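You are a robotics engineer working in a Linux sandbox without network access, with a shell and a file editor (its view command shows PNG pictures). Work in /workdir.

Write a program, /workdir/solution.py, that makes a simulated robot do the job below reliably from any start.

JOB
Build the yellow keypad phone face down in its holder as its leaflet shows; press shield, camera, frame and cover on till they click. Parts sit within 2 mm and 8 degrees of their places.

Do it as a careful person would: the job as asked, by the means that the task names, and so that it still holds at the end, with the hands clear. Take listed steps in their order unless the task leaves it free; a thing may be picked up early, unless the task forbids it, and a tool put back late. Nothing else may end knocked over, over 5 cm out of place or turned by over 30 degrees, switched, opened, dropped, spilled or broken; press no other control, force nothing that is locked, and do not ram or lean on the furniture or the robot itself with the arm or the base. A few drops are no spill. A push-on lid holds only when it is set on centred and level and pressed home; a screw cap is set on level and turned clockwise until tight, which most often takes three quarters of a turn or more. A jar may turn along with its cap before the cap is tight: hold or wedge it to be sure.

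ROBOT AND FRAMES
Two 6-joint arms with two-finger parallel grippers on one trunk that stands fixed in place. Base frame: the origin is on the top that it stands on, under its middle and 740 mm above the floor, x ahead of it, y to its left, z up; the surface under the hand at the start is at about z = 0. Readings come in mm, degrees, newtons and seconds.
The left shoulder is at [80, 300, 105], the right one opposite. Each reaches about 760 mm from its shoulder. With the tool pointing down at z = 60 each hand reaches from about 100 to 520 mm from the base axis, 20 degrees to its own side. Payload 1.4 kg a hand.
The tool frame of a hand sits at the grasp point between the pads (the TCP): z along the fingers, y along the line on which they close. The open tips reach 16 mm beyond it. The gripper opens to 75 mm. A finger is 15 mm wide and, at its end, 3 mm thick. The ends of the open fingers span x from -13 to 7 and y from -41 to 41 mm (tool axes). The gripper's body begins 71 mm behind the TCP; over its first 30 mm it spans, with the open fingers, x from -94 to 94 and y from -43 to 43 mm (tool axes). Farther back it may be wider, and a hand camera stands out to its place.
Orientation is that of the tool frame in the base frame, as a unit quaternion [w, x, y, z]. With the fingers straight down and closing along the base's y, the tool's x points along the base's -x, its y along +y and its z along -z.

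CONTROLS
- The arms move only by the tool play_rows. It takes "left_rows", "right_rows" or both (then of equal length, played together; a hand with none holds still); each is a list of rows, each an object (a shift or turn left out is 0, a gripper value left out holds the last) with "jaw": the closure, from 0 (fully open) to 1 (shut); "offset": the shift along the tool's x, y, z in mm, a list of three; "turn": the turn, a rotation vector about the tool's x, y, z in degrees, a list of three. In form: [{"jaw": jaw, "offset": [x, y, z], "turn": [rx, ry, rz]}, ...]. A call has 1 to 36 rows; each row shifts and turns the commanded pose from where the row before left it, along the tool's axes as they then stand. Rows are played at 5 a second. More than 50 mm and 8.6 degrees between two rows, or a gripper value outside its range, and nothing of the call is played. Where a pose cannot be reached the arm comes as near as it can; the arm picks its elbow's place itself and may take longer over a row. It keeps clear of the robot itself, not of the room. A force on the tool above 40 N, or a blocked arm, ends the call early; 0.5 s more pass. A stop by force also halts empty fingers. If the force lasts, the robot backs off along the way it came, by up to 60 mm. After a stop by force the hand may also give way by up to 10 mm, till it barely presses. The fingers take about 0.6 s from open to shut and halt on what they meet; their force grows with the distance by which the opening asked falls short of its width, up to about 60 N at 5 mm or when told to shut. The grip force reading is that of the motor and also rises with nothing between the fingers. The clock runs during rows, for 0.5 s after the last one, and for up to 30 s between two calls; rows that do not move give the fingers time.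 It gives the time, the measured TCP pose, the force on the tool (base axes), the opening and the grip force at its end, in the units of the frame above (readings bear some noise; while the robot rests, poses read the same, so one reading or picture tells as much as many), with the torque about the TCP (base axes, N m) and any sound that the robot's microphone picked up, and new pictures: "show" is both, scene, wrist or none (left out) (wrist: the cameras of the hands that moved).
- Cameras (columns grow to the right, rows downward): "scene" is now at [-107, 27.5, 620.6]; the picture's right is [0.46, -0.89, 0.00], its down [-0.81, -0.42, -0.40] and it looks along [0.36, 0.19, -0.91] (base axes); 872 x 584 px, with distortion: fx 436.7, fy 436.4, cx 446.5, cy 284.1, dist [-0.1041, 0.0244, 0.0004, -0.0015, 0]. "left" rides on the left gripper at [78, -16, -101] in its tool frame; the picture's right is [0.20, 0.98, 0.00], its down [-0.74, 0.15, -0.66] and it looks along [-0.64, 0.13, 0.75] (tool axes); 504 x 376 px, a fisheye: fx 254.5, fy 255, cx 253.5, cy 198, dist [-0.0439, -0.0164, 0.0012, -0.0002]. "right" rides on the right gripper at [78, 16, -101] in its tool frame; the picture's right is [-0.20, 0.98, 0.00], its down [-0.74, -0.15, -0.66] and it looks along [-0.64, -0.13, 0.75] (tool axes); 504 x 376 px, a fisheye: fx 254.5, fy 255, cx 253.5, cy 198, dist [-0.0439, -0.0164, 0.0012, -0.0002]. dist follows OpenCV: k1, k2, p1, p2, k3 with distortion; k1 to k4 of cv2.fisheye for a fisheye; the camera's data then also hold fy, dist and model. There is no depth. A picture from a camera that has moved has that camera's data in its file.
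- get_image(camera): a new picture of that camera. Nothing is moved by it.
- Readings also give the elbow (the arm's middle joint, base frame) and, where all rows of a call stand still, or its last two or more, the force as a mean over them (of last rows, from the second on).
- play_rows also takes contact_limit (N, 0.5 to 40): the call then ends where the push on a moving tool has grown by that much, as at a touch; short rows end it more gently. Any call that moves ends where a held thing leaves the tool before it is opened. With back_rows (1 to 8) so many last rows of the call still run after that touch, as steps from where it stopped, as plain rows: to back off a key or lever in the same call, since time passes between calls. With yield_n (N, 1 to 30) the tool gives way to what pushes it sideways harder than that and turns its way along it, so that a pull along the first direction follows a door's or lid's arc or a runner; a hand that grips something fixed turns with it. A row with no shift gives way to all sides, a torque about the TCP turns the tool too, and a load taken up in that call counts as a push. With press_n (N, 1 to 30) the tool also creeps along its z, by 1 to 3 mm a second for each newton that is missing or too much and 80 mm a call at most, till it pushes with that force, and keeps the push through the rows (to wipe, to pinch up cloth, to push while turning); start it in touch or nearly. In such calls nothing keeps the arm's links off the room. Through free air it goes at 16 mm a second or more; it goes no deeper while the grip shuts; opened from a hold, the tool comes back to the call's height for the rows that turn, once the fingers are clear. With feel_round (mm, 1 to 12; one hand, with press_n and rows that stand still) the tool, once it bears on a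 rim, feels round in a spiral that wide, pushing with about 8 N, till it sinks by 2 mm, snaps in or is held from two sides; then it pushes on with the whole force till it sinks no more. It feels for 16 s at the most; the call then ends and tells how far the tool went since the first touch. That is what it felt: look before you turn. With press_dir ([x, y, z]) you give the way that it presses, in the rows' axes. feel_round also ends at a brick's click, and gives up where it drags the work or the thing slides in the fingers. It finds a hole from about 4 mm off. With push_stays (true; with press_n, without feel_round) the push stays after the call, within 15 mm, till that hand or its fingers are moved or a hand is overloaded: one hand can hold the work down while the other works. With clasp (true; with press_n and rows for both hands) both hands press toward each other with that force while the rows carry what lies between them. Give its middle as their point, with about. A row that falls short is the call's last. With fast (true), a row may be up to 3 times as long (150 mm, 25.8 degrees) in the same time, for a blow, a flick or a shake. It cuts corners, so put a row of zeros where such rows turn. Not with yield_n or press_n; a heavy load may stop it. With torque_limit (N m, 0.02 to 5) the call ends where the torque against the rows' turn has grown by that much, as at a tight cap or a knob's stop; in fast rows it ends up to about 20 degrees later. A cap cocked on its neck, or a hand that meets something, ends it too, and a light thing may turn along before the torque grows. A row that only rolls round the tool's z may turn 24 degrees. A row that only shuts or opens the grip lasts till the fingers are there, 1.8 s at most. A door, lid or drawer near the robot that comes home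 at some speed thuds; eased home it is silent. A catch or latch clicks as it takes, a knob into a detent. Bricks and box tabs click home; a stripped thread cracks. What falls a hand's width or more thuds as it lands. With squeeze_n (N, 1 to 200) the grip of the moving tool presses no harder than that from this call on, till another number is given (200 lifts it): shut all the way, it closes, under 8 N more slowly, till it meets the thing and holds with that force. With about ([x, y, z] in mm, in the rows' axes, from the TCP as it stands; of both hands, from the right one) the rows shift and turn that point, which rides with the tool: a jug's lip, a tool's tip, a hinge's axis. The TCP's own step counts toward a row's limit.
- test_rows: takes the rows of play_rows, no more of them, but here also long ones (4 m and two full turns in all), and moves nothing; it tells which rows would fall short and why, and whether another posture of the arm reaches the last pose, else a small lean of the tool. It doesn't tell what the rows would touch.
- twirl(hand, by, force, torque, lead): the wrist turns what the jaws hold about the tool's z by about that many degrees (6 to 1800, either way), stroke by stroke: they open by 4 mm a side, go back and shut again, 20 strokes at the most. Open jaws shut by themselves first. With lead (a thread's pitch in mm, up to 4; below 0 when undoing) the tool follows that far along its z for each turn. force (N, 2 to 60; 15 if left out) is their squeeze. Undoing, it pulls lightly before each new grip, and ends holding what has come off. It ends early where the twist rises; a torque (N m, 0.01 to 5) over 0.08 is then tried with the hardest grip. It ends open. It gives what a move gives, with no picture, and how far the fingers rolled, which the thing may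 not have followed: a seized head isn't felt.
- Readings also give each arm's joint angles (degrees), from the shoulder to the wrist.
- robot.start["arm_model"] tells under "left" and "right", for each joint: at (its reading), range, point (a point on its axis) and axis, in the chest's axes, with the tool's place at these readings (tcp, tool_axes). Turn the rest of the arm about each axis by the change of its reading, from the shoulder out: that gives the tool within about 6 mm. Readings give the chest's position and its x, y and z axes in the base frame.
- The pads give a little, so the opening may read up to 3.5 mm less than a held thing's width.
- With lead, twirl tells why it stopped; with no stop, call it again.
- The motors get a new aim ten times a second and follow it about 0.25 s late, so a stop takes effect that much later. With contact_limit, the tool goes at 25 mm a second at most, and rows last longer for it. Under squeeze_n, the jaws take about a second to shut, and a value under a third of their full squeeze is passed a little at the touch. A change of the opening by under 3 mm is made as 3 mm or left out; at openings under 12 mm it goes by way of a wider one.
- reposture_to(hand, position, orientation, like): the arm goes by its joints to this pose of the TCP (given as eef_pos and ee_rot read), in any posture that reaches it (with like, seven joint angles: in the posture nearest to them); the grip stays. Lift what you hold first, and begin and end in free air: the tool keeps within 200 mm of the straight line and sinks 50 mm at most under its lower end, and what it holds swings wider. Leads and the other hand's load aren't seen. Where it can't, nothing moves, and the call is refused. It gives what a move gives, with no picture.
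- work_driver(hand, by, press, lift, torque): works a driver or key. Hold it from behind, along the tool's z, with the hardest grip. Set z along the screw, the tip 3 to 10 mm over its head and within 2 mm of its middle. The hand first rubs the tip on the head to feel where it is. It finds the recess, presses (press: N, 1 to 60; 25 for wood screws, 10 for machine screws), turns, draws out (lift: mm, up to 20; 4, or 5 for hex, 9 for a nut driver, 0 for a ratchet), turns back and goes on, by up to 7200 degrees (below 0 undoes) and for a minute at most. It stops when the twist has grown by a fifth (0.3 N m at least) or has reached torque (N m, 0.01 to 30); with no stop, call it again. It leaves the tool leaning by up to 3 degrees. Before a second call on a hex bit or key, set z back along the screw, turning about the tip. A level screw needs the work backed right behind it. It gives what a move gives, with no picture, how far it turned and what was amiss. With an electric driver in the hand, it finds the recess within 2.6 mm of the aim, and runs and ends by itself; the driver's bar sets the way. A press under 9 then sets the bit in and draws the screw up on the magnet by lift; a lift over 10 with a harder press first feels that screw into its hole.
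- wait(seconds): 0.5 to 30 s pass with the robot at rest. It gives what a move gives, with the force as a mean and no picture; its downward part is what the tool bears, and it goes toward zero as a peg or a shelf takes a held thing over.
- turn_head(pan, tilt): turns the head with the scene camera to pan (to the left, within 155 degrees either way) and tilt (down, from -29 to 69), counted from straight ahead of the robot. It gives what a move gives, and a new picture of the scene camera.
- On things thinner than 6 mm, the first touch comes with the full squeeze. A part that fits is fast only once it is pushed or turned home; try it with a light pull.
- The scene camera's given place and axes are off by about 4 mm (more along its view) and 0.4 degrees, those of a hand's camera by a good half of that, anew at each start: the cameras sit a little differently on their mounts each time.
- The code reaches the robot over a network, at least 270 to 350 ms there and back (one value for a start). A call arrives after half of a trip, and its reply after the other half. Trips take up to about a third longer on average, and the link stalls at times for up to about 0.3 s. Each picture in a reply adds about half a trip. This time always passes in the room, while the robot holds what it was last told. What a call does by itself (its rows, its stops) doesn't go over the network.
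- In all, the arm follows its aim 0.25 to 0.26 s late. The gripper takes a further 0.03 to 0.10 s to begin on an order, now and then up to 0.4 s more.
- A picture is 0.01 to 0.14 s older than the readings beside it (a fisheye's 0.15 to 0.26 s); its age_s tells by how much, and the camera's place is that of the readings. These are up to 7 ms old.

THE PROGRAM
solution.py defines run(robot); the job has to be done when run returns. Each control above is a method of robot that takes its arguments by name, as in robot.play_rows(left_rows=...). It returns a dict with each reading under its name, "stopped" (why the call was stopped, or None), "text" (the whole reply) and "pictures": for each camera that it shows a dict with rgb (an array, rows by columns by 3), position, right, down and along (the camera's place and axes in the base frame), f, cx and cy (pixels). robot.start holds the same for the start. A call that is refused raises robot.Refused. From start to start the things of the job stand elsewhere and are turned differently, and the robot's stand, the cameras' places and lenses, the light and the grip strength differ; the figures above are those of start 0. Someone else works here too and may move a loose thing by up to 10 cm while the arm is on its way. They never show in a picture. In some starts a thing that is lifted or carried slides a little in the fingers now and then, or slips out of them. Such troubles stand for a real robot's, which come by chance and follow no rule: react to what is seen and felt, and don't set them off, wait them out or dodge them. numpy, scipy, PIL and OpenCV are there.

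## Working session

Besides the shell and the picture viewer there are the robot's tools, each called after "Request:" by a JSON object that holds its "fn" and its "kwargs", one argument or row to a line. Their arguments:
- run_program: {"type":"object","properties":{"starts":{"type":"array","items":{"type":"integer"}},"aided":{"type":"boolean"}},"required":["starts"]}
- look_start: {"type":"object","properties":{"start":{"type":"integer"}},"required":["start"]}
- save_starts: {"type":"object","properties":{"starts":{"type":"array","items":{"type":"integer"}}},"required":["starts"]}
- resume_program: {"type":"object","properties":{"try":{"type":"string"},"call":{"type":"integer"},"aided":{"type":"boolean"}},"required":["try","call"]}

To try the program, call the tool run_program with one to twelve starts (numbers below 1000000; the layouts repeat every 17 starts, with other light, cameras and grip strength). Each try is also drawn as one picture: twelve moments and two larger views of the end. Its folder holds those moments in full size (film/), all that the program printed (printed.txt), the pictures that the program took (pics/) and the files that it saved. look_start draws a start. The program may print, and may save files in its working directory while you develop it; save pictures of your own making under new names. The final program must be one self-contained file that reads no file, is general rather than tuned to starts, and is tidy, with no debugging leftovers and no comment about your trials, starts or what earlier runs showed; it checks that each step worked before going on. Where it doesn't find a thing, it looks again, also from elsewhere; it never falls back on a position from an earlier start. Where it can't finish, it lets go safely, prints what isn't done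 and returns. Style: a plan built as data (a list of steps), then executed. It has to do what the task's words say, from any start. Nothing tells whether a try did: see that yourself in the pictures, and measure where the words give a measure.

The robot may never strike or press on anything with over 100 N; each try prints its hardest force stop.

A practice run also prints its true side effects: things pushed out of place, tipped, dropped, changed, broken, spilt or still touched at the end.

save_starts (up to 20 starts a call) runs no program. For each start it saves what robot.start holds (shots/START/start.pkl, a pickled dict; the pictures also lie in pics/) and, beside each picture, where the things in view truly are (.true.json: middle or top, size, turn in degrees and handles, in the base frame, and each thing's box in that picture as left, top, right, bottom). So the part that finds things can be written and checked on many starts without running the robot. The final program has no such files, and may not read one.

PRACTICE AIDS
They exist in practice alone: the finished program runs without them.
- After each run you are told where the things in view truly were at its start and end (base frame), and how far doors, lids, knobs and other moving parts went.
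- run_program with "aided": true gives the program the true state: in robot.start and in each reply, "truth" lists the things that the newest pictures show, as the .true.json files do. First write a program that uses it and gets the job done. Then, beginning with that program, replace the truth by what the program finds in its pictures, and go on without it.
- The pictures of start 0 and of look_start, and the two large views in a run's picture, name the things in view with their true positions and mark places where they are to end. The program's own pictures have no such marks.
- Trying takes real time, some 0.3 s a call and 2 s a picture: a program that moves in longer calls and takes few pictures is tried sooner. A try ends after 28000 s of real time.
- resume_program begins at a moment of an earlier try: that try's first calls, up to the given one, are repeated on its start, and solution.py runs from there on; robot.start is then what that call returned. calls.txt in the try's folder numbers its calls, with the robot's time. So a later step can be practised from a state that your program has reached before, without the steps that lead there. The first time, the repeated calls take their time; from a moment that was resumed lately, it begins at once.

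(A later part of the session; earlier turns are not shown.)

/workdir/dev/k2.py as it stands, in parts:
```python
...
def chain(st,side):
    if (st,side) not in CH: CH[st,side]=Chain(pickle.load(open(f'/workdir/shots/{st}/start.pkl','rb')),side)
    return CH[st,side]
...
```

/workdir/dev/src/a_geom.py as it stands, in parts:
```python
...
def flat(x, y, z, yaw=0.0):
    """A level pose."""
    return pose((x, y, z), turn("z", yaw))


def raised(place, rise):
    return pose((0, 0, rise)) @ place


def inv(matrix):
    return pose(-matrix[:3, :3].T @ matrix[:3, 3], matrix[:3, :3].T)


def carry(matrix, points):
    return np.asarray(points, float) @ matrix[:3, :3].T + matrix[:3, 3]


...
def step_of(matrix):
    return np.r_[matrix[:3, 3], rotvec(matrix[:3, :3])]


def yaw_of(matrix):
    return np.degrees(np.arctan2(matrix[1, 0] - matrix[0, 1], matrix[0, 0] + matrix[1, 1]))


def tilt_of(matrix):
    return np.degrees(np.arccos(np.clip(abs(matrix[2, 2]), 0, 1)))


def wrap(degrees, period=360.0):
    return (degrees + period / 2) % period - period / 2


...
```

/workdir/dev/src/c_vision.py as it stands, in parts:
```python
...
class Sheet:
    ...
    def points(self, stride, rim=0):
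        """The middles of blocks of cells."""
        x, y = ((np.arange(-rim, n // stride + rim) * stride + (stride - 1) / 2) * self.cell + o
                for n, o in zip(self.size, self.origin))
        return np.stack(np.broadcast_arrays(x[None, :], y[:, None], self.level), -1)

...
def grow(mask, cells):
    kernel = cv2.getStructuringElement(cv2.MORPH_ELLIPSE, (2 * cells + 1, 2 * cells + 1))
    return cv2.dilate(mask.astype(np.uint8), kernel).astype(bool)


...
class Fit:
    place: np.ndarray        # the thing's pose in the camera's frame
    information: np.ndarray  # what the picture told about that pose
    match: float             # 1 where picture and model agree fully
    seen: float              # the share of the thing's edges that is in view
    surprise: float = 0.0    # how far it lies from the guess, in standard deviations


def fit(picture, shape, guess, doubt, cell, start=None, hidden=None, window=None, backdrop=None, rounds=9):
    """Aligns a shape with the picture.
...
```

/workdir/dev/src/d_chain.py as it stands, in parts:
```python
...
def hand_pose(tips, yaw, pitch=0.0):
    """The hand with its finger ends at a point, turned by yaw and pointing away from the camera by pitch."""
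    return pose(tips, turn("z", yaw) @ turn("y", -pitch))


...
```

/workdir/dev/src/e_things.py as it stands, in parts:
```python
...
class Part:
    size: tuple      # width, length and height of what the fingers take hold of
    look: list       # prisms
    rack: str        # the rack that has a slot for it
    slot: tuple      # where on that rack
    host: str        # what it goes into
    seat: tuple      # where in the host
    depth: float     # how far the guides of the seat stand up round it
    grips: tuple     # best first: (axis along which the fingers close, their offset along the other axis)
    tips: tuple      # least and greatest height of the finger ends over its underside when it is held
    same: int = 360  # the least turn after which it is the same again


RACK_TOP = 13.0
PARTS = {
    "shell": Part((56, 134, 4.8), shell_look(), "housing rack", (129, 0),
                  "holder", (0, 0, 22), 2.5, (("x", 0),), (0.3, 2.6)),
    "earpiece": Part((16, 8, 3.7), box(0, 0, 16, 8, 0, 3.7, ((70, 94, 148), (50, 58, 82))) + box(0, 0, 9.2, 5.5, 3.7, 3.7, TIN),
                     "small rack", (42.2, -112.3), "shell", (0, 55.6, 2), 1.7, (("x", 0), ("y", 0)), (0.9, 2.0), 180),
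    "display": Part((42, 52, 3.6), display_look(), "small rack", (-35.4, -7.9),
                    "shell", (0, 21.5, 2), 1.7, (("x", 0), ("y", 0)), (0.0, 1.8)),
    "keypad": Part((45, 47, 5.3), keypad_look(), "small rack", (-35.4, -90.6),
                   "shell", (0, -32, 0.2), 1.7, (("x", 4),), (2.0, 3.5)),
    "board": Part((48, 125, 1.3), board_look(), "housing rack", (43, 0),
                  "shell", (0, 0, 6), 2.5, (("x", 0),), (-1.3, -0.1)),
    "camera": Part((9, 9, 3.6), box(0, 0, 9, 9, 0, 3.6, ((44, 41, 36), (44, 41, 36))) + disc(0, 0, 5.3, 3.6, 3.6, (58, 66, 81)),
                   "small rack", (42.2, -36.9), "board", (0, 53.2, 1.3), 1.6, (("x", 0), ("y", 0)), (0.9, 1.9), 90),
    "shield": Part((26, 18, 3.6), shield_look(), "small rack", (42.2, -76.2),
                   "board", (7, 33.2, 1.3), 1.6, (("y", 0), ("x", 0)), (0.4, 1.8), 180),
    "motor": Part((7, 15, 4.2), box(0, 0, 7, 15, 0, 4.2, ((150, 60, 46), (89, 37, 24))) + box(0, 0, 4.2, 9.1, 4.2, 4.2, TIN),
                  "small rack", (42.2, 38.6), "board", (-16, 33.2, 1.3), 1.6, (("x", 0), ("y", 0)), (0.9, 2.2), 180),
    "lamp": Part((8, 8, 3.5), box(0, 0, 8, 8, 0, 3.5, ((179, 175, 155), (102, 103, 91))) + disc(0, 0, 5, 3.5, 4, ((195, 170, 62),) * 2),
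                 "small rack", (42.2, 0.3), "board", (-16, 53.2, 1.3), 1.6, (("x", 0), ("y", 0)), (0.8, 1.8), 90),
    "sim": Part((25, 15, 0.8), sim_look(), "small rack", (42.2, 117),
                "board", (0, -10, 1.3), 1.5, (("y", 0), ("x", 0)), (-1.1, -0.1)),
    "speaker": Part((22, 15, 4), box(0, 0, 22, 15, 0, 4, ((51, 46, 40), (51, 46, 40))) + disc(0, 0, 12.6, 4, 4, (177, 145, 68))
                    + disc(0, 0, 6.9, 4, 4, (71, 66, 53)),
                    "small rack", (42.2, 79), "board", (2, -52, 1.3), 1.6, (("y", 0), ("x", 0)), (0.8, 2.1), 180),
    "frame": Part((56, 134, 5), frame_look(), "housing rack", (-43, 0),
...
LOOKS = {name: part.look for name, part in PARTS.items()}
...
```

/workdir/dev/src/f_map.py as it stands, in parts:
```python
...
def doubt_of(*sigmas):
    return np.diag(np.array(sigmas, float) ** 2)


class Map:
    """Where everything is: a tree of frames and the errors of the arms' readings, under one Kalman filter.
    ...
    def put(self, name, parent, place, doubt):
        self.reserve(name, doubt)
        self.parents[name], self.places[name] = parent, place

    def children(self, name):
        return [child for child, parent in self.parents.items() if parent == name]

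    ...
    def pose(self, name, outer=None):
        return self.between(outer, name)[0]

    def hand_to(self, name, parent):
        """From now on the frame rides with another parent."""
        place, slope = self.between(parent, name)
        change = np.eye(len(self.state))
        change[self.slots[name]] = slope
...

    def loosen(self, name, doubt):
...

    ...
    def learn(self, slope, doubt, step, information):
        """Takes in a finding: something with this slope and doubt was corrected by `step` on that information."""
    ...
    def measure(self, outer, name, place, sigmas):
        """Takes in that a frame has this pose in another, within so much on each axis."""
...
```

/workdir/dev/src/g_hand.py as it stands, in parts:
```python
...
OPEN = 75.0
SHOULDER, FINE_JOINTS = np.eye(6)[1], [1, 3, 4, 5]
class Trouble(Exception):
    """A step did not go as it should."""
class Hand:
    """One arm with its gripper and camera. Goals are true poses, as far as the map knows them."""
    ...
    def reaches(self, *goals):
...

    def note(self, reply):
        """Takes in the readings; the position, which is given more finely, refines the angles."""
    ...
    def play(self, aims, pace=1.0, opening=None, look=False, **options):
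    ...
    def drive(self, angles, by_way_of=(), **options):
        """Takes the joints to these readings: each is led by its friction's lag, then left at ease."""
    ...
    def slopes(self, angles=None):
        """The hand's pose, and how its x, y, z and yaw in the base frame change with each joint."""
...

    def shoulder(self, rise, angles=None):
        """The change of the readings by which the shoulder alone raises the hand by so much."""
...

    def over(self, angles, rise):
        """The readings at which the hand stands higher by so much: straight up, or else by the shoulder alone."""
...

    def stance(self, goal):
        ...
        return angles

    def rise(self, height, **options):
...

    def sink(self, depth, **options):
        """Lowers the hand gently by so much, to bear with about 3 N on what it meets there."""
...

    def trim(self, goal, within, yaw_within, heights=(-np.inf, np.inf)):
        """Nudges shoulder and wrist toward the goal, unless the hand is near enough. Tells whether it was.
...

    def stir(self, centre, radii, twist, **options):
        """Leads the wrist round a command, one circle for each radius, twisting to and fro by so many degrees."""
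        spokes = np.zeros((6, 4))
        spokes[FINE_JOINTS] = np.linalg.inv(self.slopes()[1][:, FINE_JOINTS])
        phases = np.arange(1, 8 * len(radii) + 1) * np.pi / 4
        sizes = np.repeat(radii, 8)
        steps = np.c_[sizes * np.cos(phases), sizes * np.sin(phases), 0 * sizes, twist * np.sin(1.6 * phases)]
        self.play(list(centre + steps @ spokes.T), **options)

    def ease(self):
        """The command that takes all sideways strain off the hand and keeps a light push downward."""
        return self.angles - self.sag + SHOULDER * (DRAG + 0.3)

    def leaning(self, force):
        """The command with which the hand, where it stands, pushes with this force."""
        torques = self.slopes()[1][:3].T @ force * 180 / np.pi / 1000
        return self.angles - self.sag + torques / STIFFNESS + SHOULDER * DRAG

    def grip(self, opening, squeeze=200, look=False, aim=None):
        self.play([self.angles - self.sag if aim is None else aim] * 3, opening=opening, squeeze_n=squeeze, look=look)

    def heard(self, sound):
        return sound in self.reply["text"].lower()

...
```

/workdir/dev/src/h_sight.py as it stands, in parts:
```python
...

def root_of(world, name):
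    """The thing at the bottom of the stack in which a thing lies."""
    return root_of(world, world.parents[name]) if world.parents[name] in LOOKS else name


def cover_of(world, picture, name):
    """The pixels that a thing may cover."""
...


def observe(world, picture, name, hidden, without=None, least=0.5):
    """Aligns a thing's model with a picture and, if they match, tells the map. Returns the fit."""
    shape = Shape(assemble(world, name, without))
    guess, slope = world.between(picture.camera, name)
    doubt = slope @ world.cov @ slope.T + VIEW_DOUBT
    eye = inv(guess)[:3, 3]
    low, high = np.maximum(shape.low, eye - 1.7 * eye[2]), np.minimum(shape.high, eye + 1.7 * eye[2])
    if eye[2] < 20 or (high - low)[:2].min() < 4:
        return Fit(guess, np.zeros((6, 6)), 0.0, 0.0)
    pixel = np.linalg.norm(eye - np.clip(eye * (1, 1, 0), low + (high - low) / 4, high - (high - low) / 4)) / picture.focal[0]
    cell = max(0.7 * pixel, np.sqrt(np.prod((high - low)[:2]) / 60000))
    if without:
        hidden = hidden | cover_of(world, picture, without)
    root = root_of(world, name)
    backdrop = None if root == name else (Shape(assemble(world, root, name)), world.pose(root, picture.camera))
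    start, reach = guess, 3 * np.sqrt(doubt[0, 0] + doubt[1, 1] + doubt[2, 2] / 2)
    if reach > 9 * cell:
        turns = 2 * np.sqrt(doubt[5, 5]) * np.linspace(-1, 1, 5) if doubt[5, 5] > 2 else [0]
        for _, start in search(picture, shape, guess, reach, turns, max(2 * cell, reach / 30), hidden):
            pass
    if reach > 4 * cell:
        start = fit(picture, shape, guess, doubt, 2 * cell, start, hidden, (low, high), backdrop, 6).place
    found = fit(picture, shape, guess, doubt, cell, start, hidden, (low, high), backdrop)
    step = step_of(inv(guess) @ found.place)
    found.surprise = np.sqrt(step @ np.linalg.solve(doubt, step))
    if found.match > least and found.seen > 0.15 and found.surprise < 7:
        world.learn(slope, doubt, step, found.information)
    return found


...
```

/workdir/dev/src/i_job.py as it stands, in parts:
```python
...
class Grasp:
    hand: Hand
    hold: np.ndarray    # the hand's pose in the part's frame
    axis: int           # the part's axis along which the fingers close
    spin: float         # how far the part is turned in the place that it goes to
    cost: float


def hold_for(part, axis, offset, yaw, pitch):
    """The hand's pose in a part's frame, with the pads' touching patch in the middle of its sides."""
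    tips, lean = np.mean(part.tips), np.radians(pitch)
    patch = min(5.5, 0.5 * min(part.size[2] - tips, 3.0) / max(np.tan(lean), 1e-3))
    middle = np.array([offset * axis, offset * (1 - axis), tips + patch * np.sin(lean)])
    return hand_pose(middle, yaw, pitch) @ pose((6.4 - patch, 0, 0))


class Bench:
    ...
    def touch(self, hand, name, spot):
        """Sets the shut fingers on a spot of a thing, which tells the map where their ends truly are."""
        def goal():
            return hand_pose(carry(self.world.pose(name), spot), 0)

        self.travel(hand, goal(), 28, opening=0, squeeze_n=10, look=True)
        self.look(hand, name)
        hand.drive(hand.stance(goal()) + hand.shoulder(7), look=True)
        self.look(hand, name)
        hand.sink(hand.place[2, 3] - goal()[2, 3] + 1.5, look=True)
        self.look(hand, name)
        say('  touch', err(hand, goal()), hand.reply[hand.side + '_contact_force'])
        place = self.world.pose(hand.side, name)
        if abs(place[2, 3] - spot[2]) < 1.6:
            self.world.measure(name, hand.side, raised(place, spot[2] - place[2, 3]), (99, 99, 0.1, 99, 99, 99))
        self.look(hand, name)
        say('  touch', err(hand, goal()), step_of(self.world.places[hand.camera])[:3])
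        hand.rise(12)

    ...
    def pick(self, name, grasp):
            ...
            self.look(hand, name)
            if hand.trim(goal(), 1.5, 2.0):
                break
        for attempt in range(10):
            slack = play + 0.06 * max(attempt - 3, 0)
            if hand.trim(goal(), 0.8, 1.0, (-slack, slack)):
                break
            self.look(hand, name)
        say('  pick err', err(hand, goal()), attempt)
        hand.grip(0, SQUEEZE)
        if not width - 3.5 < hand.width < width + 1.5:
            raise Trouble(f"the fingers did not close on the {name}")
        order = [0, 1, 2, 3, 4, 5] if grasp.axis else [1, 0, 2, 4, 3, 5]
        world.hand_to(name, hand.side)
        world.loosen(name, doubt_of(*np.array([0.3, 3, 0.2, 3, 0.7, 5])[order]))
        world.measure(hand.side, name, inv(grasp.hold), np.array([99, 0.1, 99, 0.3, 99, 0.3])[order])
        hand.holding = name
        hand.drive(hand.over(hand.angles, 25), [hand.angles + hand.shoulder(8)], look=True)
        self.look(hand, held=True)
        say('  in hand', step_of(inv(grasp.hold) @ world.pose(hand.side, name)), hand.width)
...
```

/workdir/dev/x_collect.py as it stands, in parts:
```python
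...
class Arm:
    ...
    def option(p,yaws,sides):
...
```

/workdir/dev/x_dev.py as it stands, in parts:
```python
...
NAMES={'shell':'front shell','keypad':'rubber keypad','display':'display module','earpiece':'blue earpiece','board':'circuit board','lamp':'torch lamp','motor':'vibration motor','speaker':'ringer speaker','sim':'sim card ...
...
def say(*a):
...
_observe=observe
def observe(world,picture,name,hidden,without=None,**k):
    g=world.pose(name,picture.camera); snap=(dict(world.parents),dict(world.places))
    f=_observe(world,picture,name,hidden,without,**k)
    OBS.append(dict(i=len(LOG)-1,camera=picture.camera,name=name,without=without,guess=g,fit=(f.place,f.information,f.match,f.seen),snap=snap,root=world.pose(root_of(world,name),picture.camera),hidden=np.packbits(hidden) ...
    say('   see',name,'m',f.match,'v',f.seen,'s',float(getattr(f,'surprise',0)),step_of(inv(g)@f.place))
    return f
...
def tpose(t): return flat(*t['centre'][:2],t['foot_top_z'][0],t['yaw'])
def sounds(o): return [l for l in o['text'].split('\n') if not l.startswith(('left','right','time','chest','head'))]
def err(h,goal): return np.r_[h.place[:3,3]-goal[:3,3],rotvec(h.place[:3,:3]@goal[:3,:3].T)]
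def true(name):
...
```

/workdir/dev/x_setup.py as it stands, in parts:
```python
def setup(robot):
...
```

View /workdir/tmp/a.png

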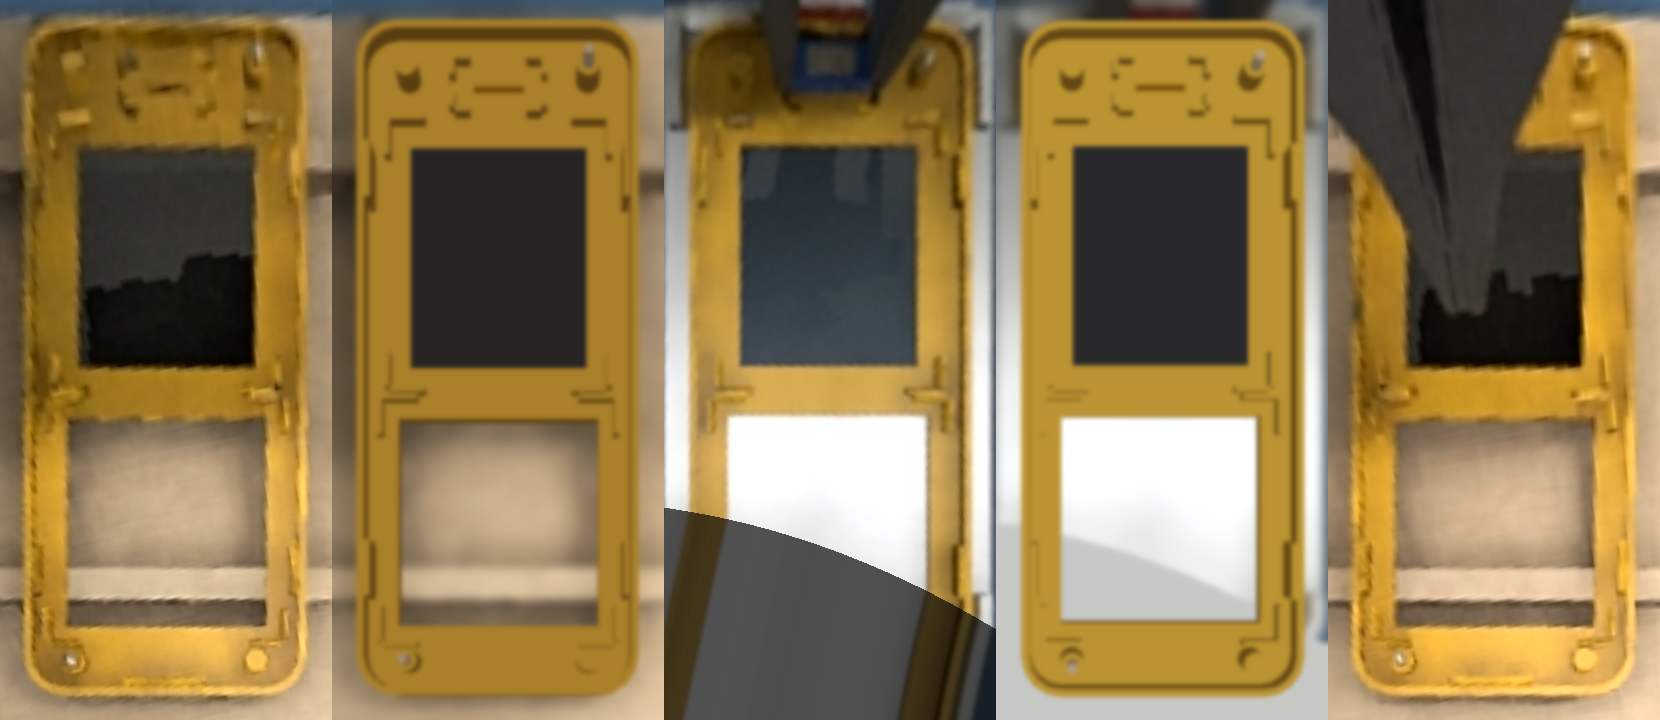

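```bash
cd /workdir/dev
python - <<'E'
def sub(f,a,b):
    s=open(f).read(); assert a in s,(f,a); open(f,'w').write(s.replace(a,b,1))
f='src/g_hand.py'
s=open(f).read()
i=s.index('    def stir('); j=s.index('    def leaning(')
s=s[:i]+'''    def ease(self):
        """The command that takes the strain off the hand and leaves it where it is."""
        return self.angles - self.sag + SHOULDER * 0.3

'''+s[j:]
i=s.index('    def grip('); j=s.index('    def heard(')
s=s[:i]+'''    def grip(self, opening, squeeze=200, look=False):
        """Opens or shuts the fingers and waits for them."""
        rows = [{"jaw": float(np.clip(1 - opening / OPEN, 0, 1))}, {}]
        for _ in range(3):
            self.note(self.robot.play_rows(**{self.side + "_rows": rows}, squeeze_n=squeeze, **{"show": "wrist"} if look else {}))
            if abs(self.width - opening) < 3 or self.reply[self.side + "_grasp_force"] > min(squeeze, 20) / 2:
                break

'''+s[j:]
open(f,'w').write(s)
sub('src/c_vision.py','''    surprise: float = 0.0    # how far it lies from the guess, in standard deviations
''','''    surprise: float = 0.0    # how far it lies from the guess, in standard deviations
    taken: bool = False      # whether the map has accepted it
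''')
sub('src/f_map.py','''    def children(self''','''    def forget(self, name):
        del self.parents[name], self.places[name]

    def children(self''')
f='src/h_sight.py'
s=open(f).read()
s=s.replace('''def observe(world, picture, name, hidden, without=None, least=0.5):
    """Aligns a thing's model with a picture and, if they match, tells the map. Returns the fit."""''','''def observe(world, picture, name, hidden, without=None, least=0.45, slack=None):
    """Aligns a thing's model with a picture and, if they match, tells the map. Returns the fit.

    With `slack`, a thing that is not where the map expects it is taken to have moved by about so much.
    """''')
s=s.replace('''    if found.match > least and found.seen > 0.15 and found.surprise < 7:
        world.learn(slope, doubt, step, found.information)
    return found
''','''    if slack is not None and found.seen > 0.15 and (found.match < least or found.surprise > 4.5):
        world.loosen(name, slack)
        return observe(world, picture, name, hidden, without, least)
    found.taken = found.match > least and found.seen > 0.15 and found.surprise < 7
    if found.taken:
        world.learn(slope, doubt, step, found.information)
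    return found
''')
open(f,'w').write(s)
f='src/e_things.py'
s=open(f).read()
s=s.replace('''    same: int = 360  # the least turn after which it is the same again
''','''    same: int = 360  # the least turn after which it is the same again
    play: float = 0.5           # how far it can shift in its seat
    squeeze: float = 20.0
    room: float = 75.0          # the most that the fingers may open round it in its seat
''')
s=s.replace('''(("x", 0),), (0.3, 2.6)),''','''(("x", 0),), (0.5, 2.8), play=1.0),''')
s=s.replace('''(("x", 0), ("y", 0)), (0.9, 2.0), 180),''','''(("x", 0),), (0.8, 2.2), 180, room=23),''')
s=s.replace('''(("x", 0), ("y", 0)), (0.0, 1.8)),''','''(("x", 0),), (0.0, 1.9), room=45.5),''')
s=s.replace('''(("x", 4),), (2.0, 3.5)),''','''(("y", 0),), (1.8, 3.6), room=56),''')
s=s.replace('''(("x", 0),), (-1.3, -0.1)),''','''(("x", 0),), (-1.5, -0.2)),''')
s=s.replace('''(("x", 0), ("y", 0)), (0.9, 1.9), 90),''','''(("x", 0),), (0.8, 2.1), 90, room=15),''')
s=s.replace('''(("y", 0), ("x", 0)), (0.4, 1.8), 180),''','''(("y", 0), ("x", 0)), (0.0, 1.8), 180),''')
s=s.replace('''(("x", 0), ("y", 0)), (0.9, 2.2), 180),''','''(("x", 0), ("y", 0)), (0.8, 2.4), 180),''')
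s=s.replace('''(("x", 0), ("y", 0)), (0.8, 1.8), 90),''','''(("x", 0),), (0.6, 1.9), 90, room=15),''')
s=s.replace('''(("y", 0), ("x", 0)), (-1.1, -0.1)),''','''(("y", 0), ("x", 0)), (-2.0, -0.6), squeeze=12),''')
s=s.replace('''(("y", 0), ("x", 0)), (0.8, 2.1), 180),''','''(("y", 0), ("x", 0)), (0.3, 2.2), 180),''')
open(f,'w').write(s)
E
cat > src/i_bench.py <<'E'
# ---------------------------------------------------------------- moving and looking

CLEAR = 56.0            # height at which the finger ends travel over the work
SLID = doubt_of(1.5, 1.5, 1.0, 3, 3, 3)


class Bench:
    """The two hands and the map, with the moves and looks that all steps share."""

    def __init__(self, robot):
        self.robot, self.world = robot, Map()
        self.hands = [Hand(robot, self.world, side) for side in ("left", "right")]
        self.active = None

    def park(self, hand):
        way = 1 if hand.side == "left" else -1
        up = hand.over(hand.angles, max(0.0, 90 - hand.place[2, 3]))
        hand.drive(hand.stance(hand_pose((260, 460 * way, 150), 40 * way, 25)), [up])
        if self.active is hand:
            self.active = None

    def travel(self, hand, goal, rise, **options):
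        """Up, across and down to some height over a pose, with the other hand out of the way."""
        if self.active not in (None, hand):
            self.park(self.active)
        self.active, there, height = hand, hand.stance(goal), hand.place[2, 3]
        cruise = np.clip(height, CLEAR, 120)
        stops = [hand.over(hand.angles, max(0.0, CLEAR - height)), hand.over(there, max(rise, cruise - goal[2, 3]))]
        near = np.linalg.norm((goal - hand.place)[:2, 3]) < 70 and height > goal[2, 3] + 12
        hand.drive(hand.over(there, rise), [] if near else stops, look=True, **options)

    def look(self, hand, *names, slack=None):
        """Looks with a hand's camera at things and at what they lie on. Tells whether all of them were seen."""
        world, picture = self.world, hand.picture()
        hidden, seen = grow(picture.fingers, 2).astype(np.uint8), []
        if hand.holding:
            if hand.holding in names:
                seen.append(observe(world, picture, hand.holding, grow(picture.fingers, 1).astype(np.uint8), slack=SLID))
            hidden |= cover_of(world, picture, hand.holding)
        names = [name for name in names if name != hand.holding]
        if names and root_of(world, names[0]) == "holder":
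            stack = stack_of(world, names[0])
            for lower, upper in zip(stack, stack[1:]):
                observe(world, picture, lower, hidden, without=upper if lower == "holder" or len(names) == 1 else None)
        elif names and root_of(world, names[0]) != names[0]:
            observe(world, picture, root_of(world, names[0]), hidden)
        seen += [observe(world, picture, name, hidden, slack=slack) for name in names]
        return all(found.taken for found in seen)

    def fingertip(self, name, spot, hands=None):
        """The hand that best reaches a spot on a thing with its shut fingers, and its pose in the thing's frame."""
        point, options = carry(self.world.pose(name), spot), []
        for hand, pitch in itertools.product(hands or self.hands, range(0, 31, 5)):
            spoke = point[:2] - hand.chain.points[0, :2]
            goal = hand_pose(point, np.degrees(np.arctan2(spoke[1], spoke[0])), pitch) @ pose((6.4 if pitch else 1, 0, 0))
            if hand.reaches(goal):
                options.append((pitch + 4 * (hand is not self.active) + 0.01 * np.linalg.norm(spoke), hand, goal))
        if not options:
            raise Trouble(f"no hand reaches the {name}")
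        _, hand, goal = min(options, key=lambda option: option[0])
        return hand, inv(self.world.pose(name)) @ goal

    def touch(self, hand, name, stand):
        """Sets the shut fingers gently on a thing, with the hand in this pose of the thing's frame."""
        def goal():
            return self.world.pose(name) @ stand

        self.travel(hand, goal(), 24, opening=0, squeeze_n=10)
        if not self.look(hand, name):
            raise Trouble(f"the {name} is not to be seen")
        hand.drive(hand.stance(goal()) + hand.shoulder(5), look=True)
        for _ in range(3):
            self.look(hand, name)
            if hand.trim(goal(), 0.8, 10):
                break
        hand.sink(hand.place[2, 3] - goal()[2, 3] + 1, look=True)
        self.look(hand, name)
        say('  touch', name, err(hand, goal()), hand.reply[hand.side + '_contact_force'])
        return hand.place[2, 3] - goal()[2, 3]
E
cat > src/j_parts.py <<'E'
# ---------------------------------------------------------------- handling parts


@dataclass
class Grasp:
    hand: Hand
    hold: np.ndarray    # the hand's pose in the part's frame
    axis: int           # the part's axis along which the fingers close
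    spin: float         # how far the part is turned in the place that it goes to
    cost: float


def hold_for(part, axis, yaw, pitch):
    """The hand's pose in a part's frame, with the pads' touching patch in the middle of its sides."""
    tips, lean = np.mean(part.tips), np.radians(pitch)
    patch = min(5.5, 0.5 * min(part.size[2] - tips, 3.0) / max(np.tan(lean), 1e-3))
    return hand_pose((0, 0, tips + patch * np.sin(lean)), yaw - 90 * axis, pitch) @ pose((6.4 - patch, 0, 0))


def choose_grasp(bench, name, source, target, spins):
    """The best grasp with which one hand takes a part from one pose to another, or None."""
    part, options = PARTS[name], []
    for rank, (axis, _) in enumerate(part.grips):
        axis = "xy".index(axis)
        for pitch, yaw, spin, hand in itertools.product(range(0, 36, 5), (90, 270), spins, bench.hands):
            hold = hold_for(part, axis, yaw, pitch)
            ends = source @ hold, target @ flat(0, 0, 0, spin) @ hold
            spokes = [end[:2, 3] - hand.chain.points[0, :2] for end in ends]
            rolls = [abs(wrap(yaw_of(end) - np.degrees(np.arctan2(y, x)))) for end, (x, y) in zip(ends, spokes)]
            if max(rolls) < 125:
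                cost = pitch + 8 * rank + 0.03 * max(rolls) + 0.02 * np.linalg.norm(spokes, axis=1).max()
                options.append((Grasp(hand, hold, axis, spin, cost), ends))
    for grasp, ends in sorted(options, key=lambda option: option[0].cost):
        if grasp.hand.reaches(*ends):
            return grasp
    return None


def pick(bench, name, grasp):
    """Takes a part by its sides and lifts it."""
    world, hand, part = bench.world, grasp.hand, PARTS[name]
    width, window = part.size[grasp.axis], (part.tips[1] - part.tips[0]) / 2
    opening = min(width + 6, part.room) if world.parents[name] == part.host else width + 12

    def goal():
        return world.pose(name) @ grasp.hold

    bench.travel(hand, goal(), 28, opening=opening)
    if not bench.look(hand, name, slack=doubt_of(4, 4, 0.3, 0.3, 0.3, 5)):
        world.forget(name)
        raise Trouble(f"the {name} is not where it was")
    hand.drive(hand.stance(goal()) + hand.shoulder(9), look=True)
    for _ in range(4):
        bench.look(hand, name)
        if hand.trim(goal(), (opening - width) / 8, 2.0):
            break
    for attempt in range(10):
        slack = window + 0.06 * max(attempt - 3, 0)
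        if hand.trim(goal(), 0.8, 1.0, (-slack, slack)):
            break
        if not bench.look(hand, name) or tilt_of(inv(goal()) @ hand.place) > 6:
            raise Trouble(f"the fingers do not get round the {name}")
    say('  pick err', err(hand, goal()), attempt)
    hand.grip(0, part.squeeze)
    if not width - 3.5 < hand.width < width + 1.5:
        raise Trouble(f"the fingers did not close on the {name}")
    order = [0, 1, 2, 3, 4, 5] if grasp.axis else [1, 0, 2, 4, 3, 5]
    world.hand_to(name, hand.side)
    world.loosen(name, doubt_of(*np.array([0.3, 3, 0.2, 3, 0.7, 5])[order]))
    world.measure(hand.side, name, inv(grasp.hold), np.array([99, 0.1, 99, 0.3, 99, 0.3])[order])
    hand.holding = name
    hand.drive(hand.over(hand.angles, 25), [hand.angles + hand.shoulder(8)], look=True)
    if not bench.look(hand, name) or hand.width < width - 3.5:
        raise Trouble(f"the {name} did not come up with the fingers")
    say('  in hand', step_of(inv(grasp.hold) @ world.pose(hand.side, name)), hand.width)


def insert(bench, name, grasp):
    """Lines a held part up over its seat by sight, sets it down there and lets go."""
    world, hand, part = bench.world, grasp.hand, PARTS[name]
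    seat, half = flat(*part.seat, grasp.spin), max(part.size[:2]) / 2

    def goal(rise=0.0):
        return raised(world.pose(part.host) @ seat @ world.pose(hand.side, name), rise)

    bench.travel(hand, goal(), 22)
    if not bench.look(hand, part.host, name, slack=SLID):
        raise Trouble(f"the {name} and the {part.host} are not both to be seen")
    say('  in hand', step_of(inv(grasp.hold) @ world.pose(hand.side, name)), hand.width)
    hand.drive(hand.stance(goal(part.depth)) + hand.shoulder(9), look=True)
    bench.look(hand, part.host, name)
    hand.drive(hand.stance(goal(part.depth)) + hand.shoulder(3.5), look=True)
    for jitter in ((0, 0), (0, 0), (0.5, 0), (-0.5, 0), (0, 0)):
        for attempt in range(8):
            bench.look(hand, part.host)
            within = part.play * (0.45 + 0.04 * attempt)
            if hand.trim(pose((*jitter, 0)) @ pose(WRONG(name)) @ goal(part.depth), within, np.degrees(within / half)):
                break
        say('  lined', step_of(inv(seat) @ world.pose(name, part.host)), attempt)
        hand.sink(hand.place[2, 3] - goal()[2, 3], look=True)
        bench.look(hand, part.host, name)
        lie = inv(seat) @ world.pose(name, part.host)
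        ray = lie[:3, 3] - (inv(seat) @ world.pose(hand.camera, part.host))[:3, 3]
        offset = lie[:2, 3] + ray[:2] / ray[2] * (np.clip(lie[2, 3], 0, part.depth) - lie[2, 3])
        say('  down ', step_of(lie), offset, hand.reply[hand.side + '_contact_force'], sounds(hand.reply), true(name))
        if np.abs(offset).max() < part.play + 0.15 and lie[2, 3] < max(part.depth, 0.6 - min(part.tips)) or any(WRONG(name)):
            break
        hand.drive(hand.stance(goal(part.depth)) + hand.shoulder(3.5), [hand.angles + hand.shoulder(8)], look=True)
    hand.play([hand.ease()] * 2)
    release(bench, hand, part.host, min(max(12.2, part.size[grasp.axis] + 4.5), part.room))
    world.put(name, part.host, seat, np.zeros((6, 6)))


def release(bench, hand, support, opening):
    """Lets go of the held part and draws the fingers up clear of it."""
    hand.grip(opening)
    say('  open', hand.width, sounds(hand.reply))
    bench.world.hand_to(hand.holding, support)
    hand.holding = None
    hand.rise(16, pace=0.2)


def inspect(bench, hand, names):
    """Looks at parts in the phone from both sides, and returns those that do not lie flat in their seats."""
    world = bench.world
    for name in names:
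        part = PARTS[name]
        tilt = np.degrees(1.2 / np.array(part.size[1::-1]))
        seat = flat(*part.seat, np.round(yaw_of(world.places[name]) / part.same) * part.same)
        world.put(name, part.host, seat, doubt_of(1, 1, 1, *tilt, 2 * tilt.min()))
    world.loosen("shell", doubt_of(0.4, 0.4, 0, 0, 0, 0.3))
    middle = hand.over(hand.angles, max(0.0, 52 - hand.place[2, 3]))
    swing = np.eye(6)[0] * 45 / np.linalg.norm(hand.slopes(middle)[1][:2, 0])
    views = 0
    for side in (0, 1, -1):
        hand.drive(middle + side * swing, opening=OPEN, look=True)
        views += bench.look(hand, *names, slack=SLID)
    bad = []
    for name in names:
        part, place = PARTS[name], world.places[name]
        lie = step_of(inv(flat(*part.seat, np.round(yaw_of(place) / part.same) * part.same)) @ place)
        say('RESULT', name, lie, views, true(name))
        if views < 2 or lie[2] > 0.9 or np.abs(lie[:2]).max() > part.play + 0.6:
            bad.append(name)
    return bad


def press(bench, name, spot):
    """Presses on a spot of a part with the shut fingers, harder and harder. Tells whether it clicked."""
    hand, stand = bench.fingertip(name, spot)
    bench.touch(hand, name, stand)
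    clicked = hand.heard("snap")
    for force in (8, 14, 20, 26, 32):
        if not clicked:
            hand.play([hand.leaning(np.array([0, 0, -force]))] * 4, pace=0.3)
            clicked = hand.heard("snap")
            say('  press', force, err(hand, bench.world.pose(name) @ stand), hand.reply[hand.side + '_contact_force'], sounds(hand.reply))
    hand.play([hand.ease()] * 2, pace=0.3)
    hand.rise(16, pace=0.3)
    return clicked
E
rm src/i_job.py
python - <<'E'
def sub(f,a,b):
    s=open(f).read(); assert a in s,(f,a); open(f,'w').write(s.replace(a,b,1))
sub('src/h_sight.py','''def root_of(world, name):
    """The thing at the bottom of the stack in which a thing lies."""
    return root_of(world, world.parents[name]) if world.parents[name] in LOOKS else name
''','''def stack_of(world, name):
    """All that a thing lies in or on, from the bottom up, and the thing itself."""
    return (stack_of(world, world.parents[name]) if world.parents[name] in LOOKS else []) + [name]


def root_of(world, name):
    return stack_of(world, name)[0]
''')
sub('x_dev.py',"snap=(dict(world.parents),dict(world.places))","snap=(dict(world.parents),dict(world.places)); n0=len(LINES)")
sub('x_dev.py',"def observe(world,picture,name,hidden,without=None,**k):","def observe(world,picture,name,hidden,without=None,*a,**k):")
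sub('x_dev.py',"f=_observe(world,picture,name,hidden,without,**k)","f=_observe(world,picture,name,hidden,without,*a,**k)")
E
cat > x_one.py <<'E'
BAD={}
def WRONG(name): return BAD.get(name,(0,0,0))
SPOT={'camera':[(0,0,3.9)],'shield':[(0,0,3.6)],'frame':[(0,26,8.9),(0,-44,8.9)],'cover':[(0,0,7),(0,40,7),(0,-40,7)]}
def experiment(robot):
    B,W=setup(robot); rng=np.random.default_rng(int(abs(W.pose('housing rack')[1,3])*100))
    for h in B.hands:
        for name,spot in(('holder',(0,0,22)),('battery',(0,0,5.3)),('board',(0,10,1.3))):
            try: _,stand=B.fingertip(name,spot,[h])
            except Trouble: continue
            if tilt_of(stand)>12: continue
            e=B.touch(h,name,stand)
            if abs(e)<1.6: W.measure(name,h.side,raised(W.pose(h.side,name),-e),(99,99,.2,99,99,99))
            h.rise(16)
    for name in ORDER:
        part=PARTS[name]; say('=====',name); loose=name in('display','shield','lamp')
        if name not in('shell',) and rng.uniform()<0.2: a=rng.uniform(0,6.28); BAD[name]=(1.3*np.cos(a),1.3*np.sin(a),0); say('wrong',np.array(BAD[name]))
        for attempt in range(4):
            try:
                if name not in W.parents:
                    B.park(B.active) if B.active else 0; robot.turn_head(pan=0,tilt=62)
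                    t=TRUTH[NAMES[name]]; W.put(name,None,tpose(t),doubt_of(2,2,.3,.2,.2,2)); loose=True
                g=choose_grasp(B,name,W.pose(name),W.pose(part.host)@pose(part.seat),range(0,360,part.same) if loose else[0]); h=g.hand
                say(h.side,'axis',g.axis,'spin',g.spin,'pitch %.0f'%tilt_of(g.hold),'cost',g.cost)
                pick(B,name,g); insert(B,name,g); BAD.clear()
                if not inspect(B,h,[name]): break
            except Trouble as e:
                say('TROUBLE',e); h=B.active; h.grip(max(h.width+4,13)); h.rise(25)
                if h.holding: W.forget(h.holding); h.holding=None
        else: break
        for spot in SPOT.get(name,[]):
            ok=press(B,name,spot); say('PRESSED',name,ok)
            if ok: break
        if name in SPOT: inspect(B,B.active,[name])
    B.park(B.active)
ORDER=['shell','earpiece','keypad','display']+list(PARTS)[4:]
E
./mk.sh x_dev.py x_setup.py x_one.py
```

```text
(no output)
```

Request:
{"fn": "run_program", "kwargs": {
  "starts": [9,3,7,13,0],
  "aided": true
}}

```text
start 9: the program ran to its end; ended at 787 s after 294 calls; force stops 0; side effects: none; picture: runs/016_start9/film.png
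truly, at the start (base frame, mm): front shell middle [411.0, 99.0, 18.0], turned -86.0 degrees; rubber keypad middle [174.0, -121.0, 16.0], turned -93.0 degrees; display module middle [224.0, 34.0, 2.0], turned -152.0 degrees; blue earpiece middle [149.0, -197.0, 15.0], turned -93.0 degrees; circuit board middle [405.0, 185.0, 15.0], turned -86.0 degrees; torch lamp middle [445.0, -80.0, 2.0], turned 87.0 degrees; vibration motor middle [299.0, -203.0, 16.0], turned -93.0 degrees; ringer speaker middle [338.0, -205.0, 15.0], turned -93.0 degrees; sim card middle [376.0, -207.0, 13.0], turned -93.0 degrees; green battery middle [342.0, -128.0, 16.0], turned -93.0 degrees; shield can middle [486.0, -42.0, 2.0], turned 74.0 degrees; square camera middle [224.0, -200.0, 15.0], turned -93.0 degrees; inner frame middle [398.0, 271.0, 18.0], turned -86.0 degrees; battery cover middle [392.0, 357.0, 17.0], turned -86.0 degrees; housing rack middle [402.0, 228.0, 7.0], turned -86.0 degrees; zoom lens middle [330.0, -372.0, 48.0], turned -90.0 degrees
truly, at the end (base frame, mm): front shell middle [345.0, -30.0, 27.0], turned -90.0 degrees; circuit board middle [345.0, -30.0, 29.0], turned -90.0 degrees; torch lamp middle [445.0, -80.0, 2.0], turned 87.0 degrees; vibration motor middle [299.0, -203.0, 16.0], turned -93.0 degrees; ringer speaker middle [338.0, -205.0, 15.0], turned -92.0 degrees; sim card middle [376.0, -207.0, 13.0], turned -93.0 degrees; green battery middle [342.0, -128.0, 16.0], turned -93.0 degrees; shield can middle [378.0, -37.0, 32.0], turned 90.0 degrees; inner frame middle [398.0, 271.0, 18.0], turned -86.0 degrees; battery cover middle [392.0, 357.0, 17.0], turned -86.0 degrees; spacer tube middle [305.0, -442.0, 23.0], turned -90.0 degrees;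 collar middle [240.0, -442.0, 6.0], turned -90.0 degrees; sim tray packet middle [305.0, 475.0, 14.0], turned -15.0 degrees; zoom lens middle [330.0, -372.0, 48.0], turned -90.0 degrees; microscope camera middle [245.0, -370.0, 21.0], turned -90.0 degrees; lamp bracket middle [297.0, -523.0, 10.0], turned -90.0 degrees

start 3: the program ran to its end; ended at 442 s after 164 calls; force stops 0; side effects: none; picture: runs/016_start3/film.png
truly, at the start (base frame, mm): front shell middle [370.0, -18.0, 18.0], turned -88.0 degrees; rubber keypad middle [277.0, -243.0, 16.0], turned -91.0 degrees; display module middle [182.0, -55.0, 2.0], turned -36.0 degrees; blue earpiece middle [254.0, -319.0, 15.0], turned -91.0 degrees; circuit board middle [367.0, 68.0, 15.0], turned -88.0 degrees; torch lamp middle [205.0, -221.0, 2.0], turned -97.0 degrees; vibration motor middle [404.0, -321.0, 16.0], turned -91.0 degrees; ringer speaker middle [444.0, -322.0, 15.0], turned -91.0 degrees; sim card middle [482.0, -322.0, 13.0], turned -91.0 degrees; green battery middle [445.0, -245.0, 16.0], turned -91.0 degrees; shield can middle [211.0, -121.0, 2.0], turned -55.0 degrees; square camera middle [329.0, -320.0, 15.0], turned -91.0 degrees; inner frame middle [365.0, 154.0, 18.0], turned -88.0 degrees; battery cover middle [362.0, 240.0, 17.0], turned -88.0 degrees; small parts rack middle [367.0, -279.0, 7.0], turned -91.0 degrees; sim tray packet middle [305.0, 375.0, 14.0], turned -15.0 degrees
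truly, at the end (base frame, mm): front shell middle [345.0, -130.0, 27.0], turned -90.0 degrees; rubber keypad middle [313.0, -130.0, 25.0], turned -90.0 degrees; display module middle [366.0, -131.0, 25.0], turned -90.0 degrees; circuit board middle [340.0, -132.0, 32.0], turned -90.0 degrees; torch lamp middle [205.0, -221.0, 2.0], turned -97.0 degrees; vibration motor middle [404.0, -321.0, 16.0], turned -91.0 degrees; ringer speaker middle [444.0, -322.0, 15.0], turned -91.0 degrees; sim card middle [482.0, -322.0, 13.0], turned -91.0 degrees; green battery middle [445.0, -245.0, 16.0], turned -91.0 degrees; shield can middle [211.0, -121.0, 2.0], turned -55.0 degrees; square camera middle [329.0, -320.0, 15.0], turned -91.0 degrees; inner frame middle [365.0, 154.0, 18.0], turned -88.0 degrees; battery cover middle [362.0, 240.0, 17.0], turned -88.0 degrees; zoom lens middle [330.0, -472.0, 48.0], turned -90.0 degrees; microscope camera middle [245.0, -470.0, 21.0], turned -90.0 degrees; adapter ring middle [240.0, -398.0, 12.0], turned -90.0 degrees

start 7: the program ran to its end; ended at 462 s after 159 calls; force stops 0; side effects: none; picture: runs/016_start7/film.png
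truly, at the start (base frame, mm): front shell middle [302.0, 115.0, 18.0], turned -70.0 degrees; rubber keypad middle [275.0, -130.0, 16.0], turned -90.0 degrees; display module middle [180.0, -50.0, 2.0], turned 91.0 degrees; blue earpiece middle [253.0, -207.0, 15.0], turned -90.0 degrees; circuit board middle [273.0, 196.0, 15.0], turned -70.0 degrees; torch lamp middle [446.0, 8.0, 2.0], turned -40.0 degrees; vibration motor middle [403.0, -207.0, 16.0], turned -90.0 degrees; ringer speaker middle [443.0, -207.0, 15.0], turned -90.0 degrees; sim card middle [481.0, -207.0, 13.0], turned -90.0 degrees; green battery middle [443.0, -130.0, 16.0], turned -90.0 degrees; shield can middle [496.0, 28.0, 2.0], turned 4.0 degrees; square camera middle [328.0, -207.0, 15.0], turned -90.0 degrees; inner frame middle [244.0, 277.0, 18.0], turned -70.0 degrees; battery cover middle [215.0, 358.0, 17.0], turned -70.0 degrees; zoom lens middle [330.0, -372.0, 48.0], turned -90.0 degrees; clamp nut middle [315.0, -305.0, 12.0], turned -90.0 degrees
truly, at the end (base frame, mm): front shell middle [345.0, -30.0, 27.0], turned -90.0 degrees; circuit board middle [345.0, -30.0, 29.0], turned -90.0 degrees; vibration motor middle [403.0, -207.0, 16.0], turned -90.0 degrees; ringer speaker middle [443.0, -207.0, 15.0], turned -90.0 degrees; sim card middle [481.0, -207.0, 13.0], turned -90.0 degrees; green battery middle [443.0, -130.0, 16.0], turned -90.0 degrees; shield can middle [496.0, 28.0, 2.0], turned 4.0 degrees; square camera middle [328.0, -207.0, 15.0], turned -90.0 degrees; inner frame middle [244.0, 277.0, 18.0], turned -70.0 degrees; battery cover middle [215.0, 358.0, 17.0], turned -70.0 degrees; spacer tube middle [305.0, -442.0, 23.0], turned -90.0 degrees; collar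 middle [240.0, -442.0, 6.0], turned -90.0 degrees; sim tray packet middle [305.0, 475.0, 14.0], turned -15.0 degrees; zoom lens middle [330.0, -372.0, 48.0], turned -90.0 degrees; microscope camera middle [245.0, -370.0, 21.0], turned -90.0 degrees; lamp bracket middle [297.0, -523.0, 10.0], turned -90.0 degrees

start 13: the program ran to its end; ended at 275 s after 109 calls; force stops 0; side effects: none; picture: runs/016_start13/film.png
truly, at the start (base frame, mm): front shell middle [295.0, 268.0, 18.0], turned -86.0 degrees; rubber keypad middle [204.0, 52.0, 16.0], turned -86.0 degrees; display module middle [466.0, 289.0, 2.0], turned 165.0 degrees; blue earpiece middle [188.0, -27.0, 15.0], turned -86.0 degrees; circuit board middle [289.0, 353.0, 15.0], turned -86.0 degrees; torch lamp middle [290.0, 19.0, 8.0], turned -111.0 degrees; vibration motor middle [337.0, -17.0, 16.0], turned -86.0 degrees; ringer speaker middle [377.0, -14.0, 15.0], turned -86.0 degrees; sim card middle [415.0, -11.0, 13.0], turned -86.0 degrees; green battery middle [372.0, 63.0, 16.0], turned -86.0 degrees; shield can middle [406.0, -118.0, 2.0], turned 31.0 degrees; square camera middle [262.0, -22.0, 15.0], turned -86.0 degrees; inner frame middle [284.0, 439.0, 18.0], turned -86.0 degrees; battery cover middle [278.0, 525.0, 17.0], turned -86.0 degrees; screen bracket middle [425.0, -264.0, 9.0], turned -90.0 degrees; dimmer knob middle [365.0, -242.0, 9.0], turned -90.0 degrees
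truly, at the end (base frame, mm): front shell middle [345.0, 160.0, 29.0], turned -81.0 degrees; rubber keypad middle [204.0, 52.0, 16.0], turned -86.0 degrees; display module middle [466.0, 289.0, 2.0], turned 165.0 degrees; blue earpiece middle [383.0, 174.0, 27.0], turned -113.0 degrees; circuit board middle [289.0, 353.0, 15.0], turned -86.0 degrees; torch lamp middle [290.0, 19.0, 8.0], turned -111.0 degrees; vibration motor middle [337.0, -17.0, 16.0], turned -86.0 degrees; ringer speaker middle [377.0, -14.0, 15.0], turned -86.0 degrees; sim card middle [415.0, -11.0, 13.0], turned -86.0 degrees; green battery middle [372.0, 63.0, 16.0], turned -86.0 degrees; shield can middle [406.0, -118.0, 2.0], turned 31.0 degrees; square camera middle [262.0, -22.0, 15.0], turned -86.0 degrees; inner frame middle [284.0, 439.0, 18.0], turned -86.0 degrees; battery cover middle [278.0, 525.0, 17.0], turned -86.0 degrees; housing rack middle [286.0, 396.0, 7.0], turned -86.0 degrees; microscope base middle [330.0, -470.0, 20.0], turned -90.0 degrees

start 0: the program ran to its end; ended at 297 s after 114 calls; force stops 0; side effects: none; picture: runs/016_start0/film.png
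truly, at the start (base frame, mm): front shell middle [295.0, 276.0, 18.0], turned -74.0 degrees; rubber keypad middle [273.0, 41.0, 16.0], turned -87.0 degrees; display module middle [162.0, 165.0, 2.0], turned -85.0 degrees; blue earpiece middle [255.0, -37.0, 15.0], turned -87.0 degrees; circuit board middle [271.0, 359.0, 15.0], turned -74.0 degrees; torch lamp middle [457.0, -27.0, 8.0], turned 88.0 degrees; vibration motor middle [405.0, -29.0, 16.0], turned -87.0 degrees; ringer speaker middle [445.0, -27.0, 15.0], turned -87.0 degrees; sim card middle [483.0, -25.0, 13.0], turned -87.0 degrees; green battery middle [441.0, 50.0, 16.0], turned -87.0 degrees; shield can middle [425.0, 242.0, 2.0], turned -6.0 degrees; square camera middle [330.0, -33.0, 15.0], turned -87.0 degrees; inner frame middle [247.0, 442.0, 18.0], turned -74.0 degrees; battery cover middle [222.0, 524.0, 17.0], turned -74.0 degrees; screen bracket middle [425.0, -264.0, 9.0], turned -90.0 degrees; dimmer knob middle [365.0, -242.0, 9.0], turned -90.0 degrees
truly, at the end (base frame, mm): front shell middle [345.0, 170.0, 27.0], turned -90.0 degrees; rubber keypad middle [313.0, 171.0, 26.0], turned -90.0 degrees; display module middle [162.0, 165.0, 2.0], turned -85.0 degrees; blue earpiece middle [400.0, 170.0, 25.0], turned -90.0 degrees; circuit board middle [271.0, 359.0, 15.0], turned -74.0 degrees; vibration motor middle [405.0, -29.0, 16.0], turned -87.0 degrees; ringer speaker middle [445.0, -27.0, 15.0], turned -87.0 degrees; sim card middle [483.0, -25.0, 13.0], turned -87.0 degrees; green battery middle [441.0, 50.0, 16.0], turned -87.0 degrees; shield can middle [425.0, 242.0, 2.0], turned -6.0 degrees; square camera middle [330.0, -33.0, 15.0], turned -87.0 degrees; inner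 frame middle [247.0, 442.0, 18.0], turned -74.0 degrees; battery cover middle [222.0, 524.0, 17.0], turned -74.0 degrees; housing rack middle [259.0, 400.0, 7.0], turned -74.0 degrees; microscope base middle [330.0, -470.0, 20.0], turned -90.0 degrees; focus arm middle [296.0, -612.0, 20.0], turned -90.0 degrees
```

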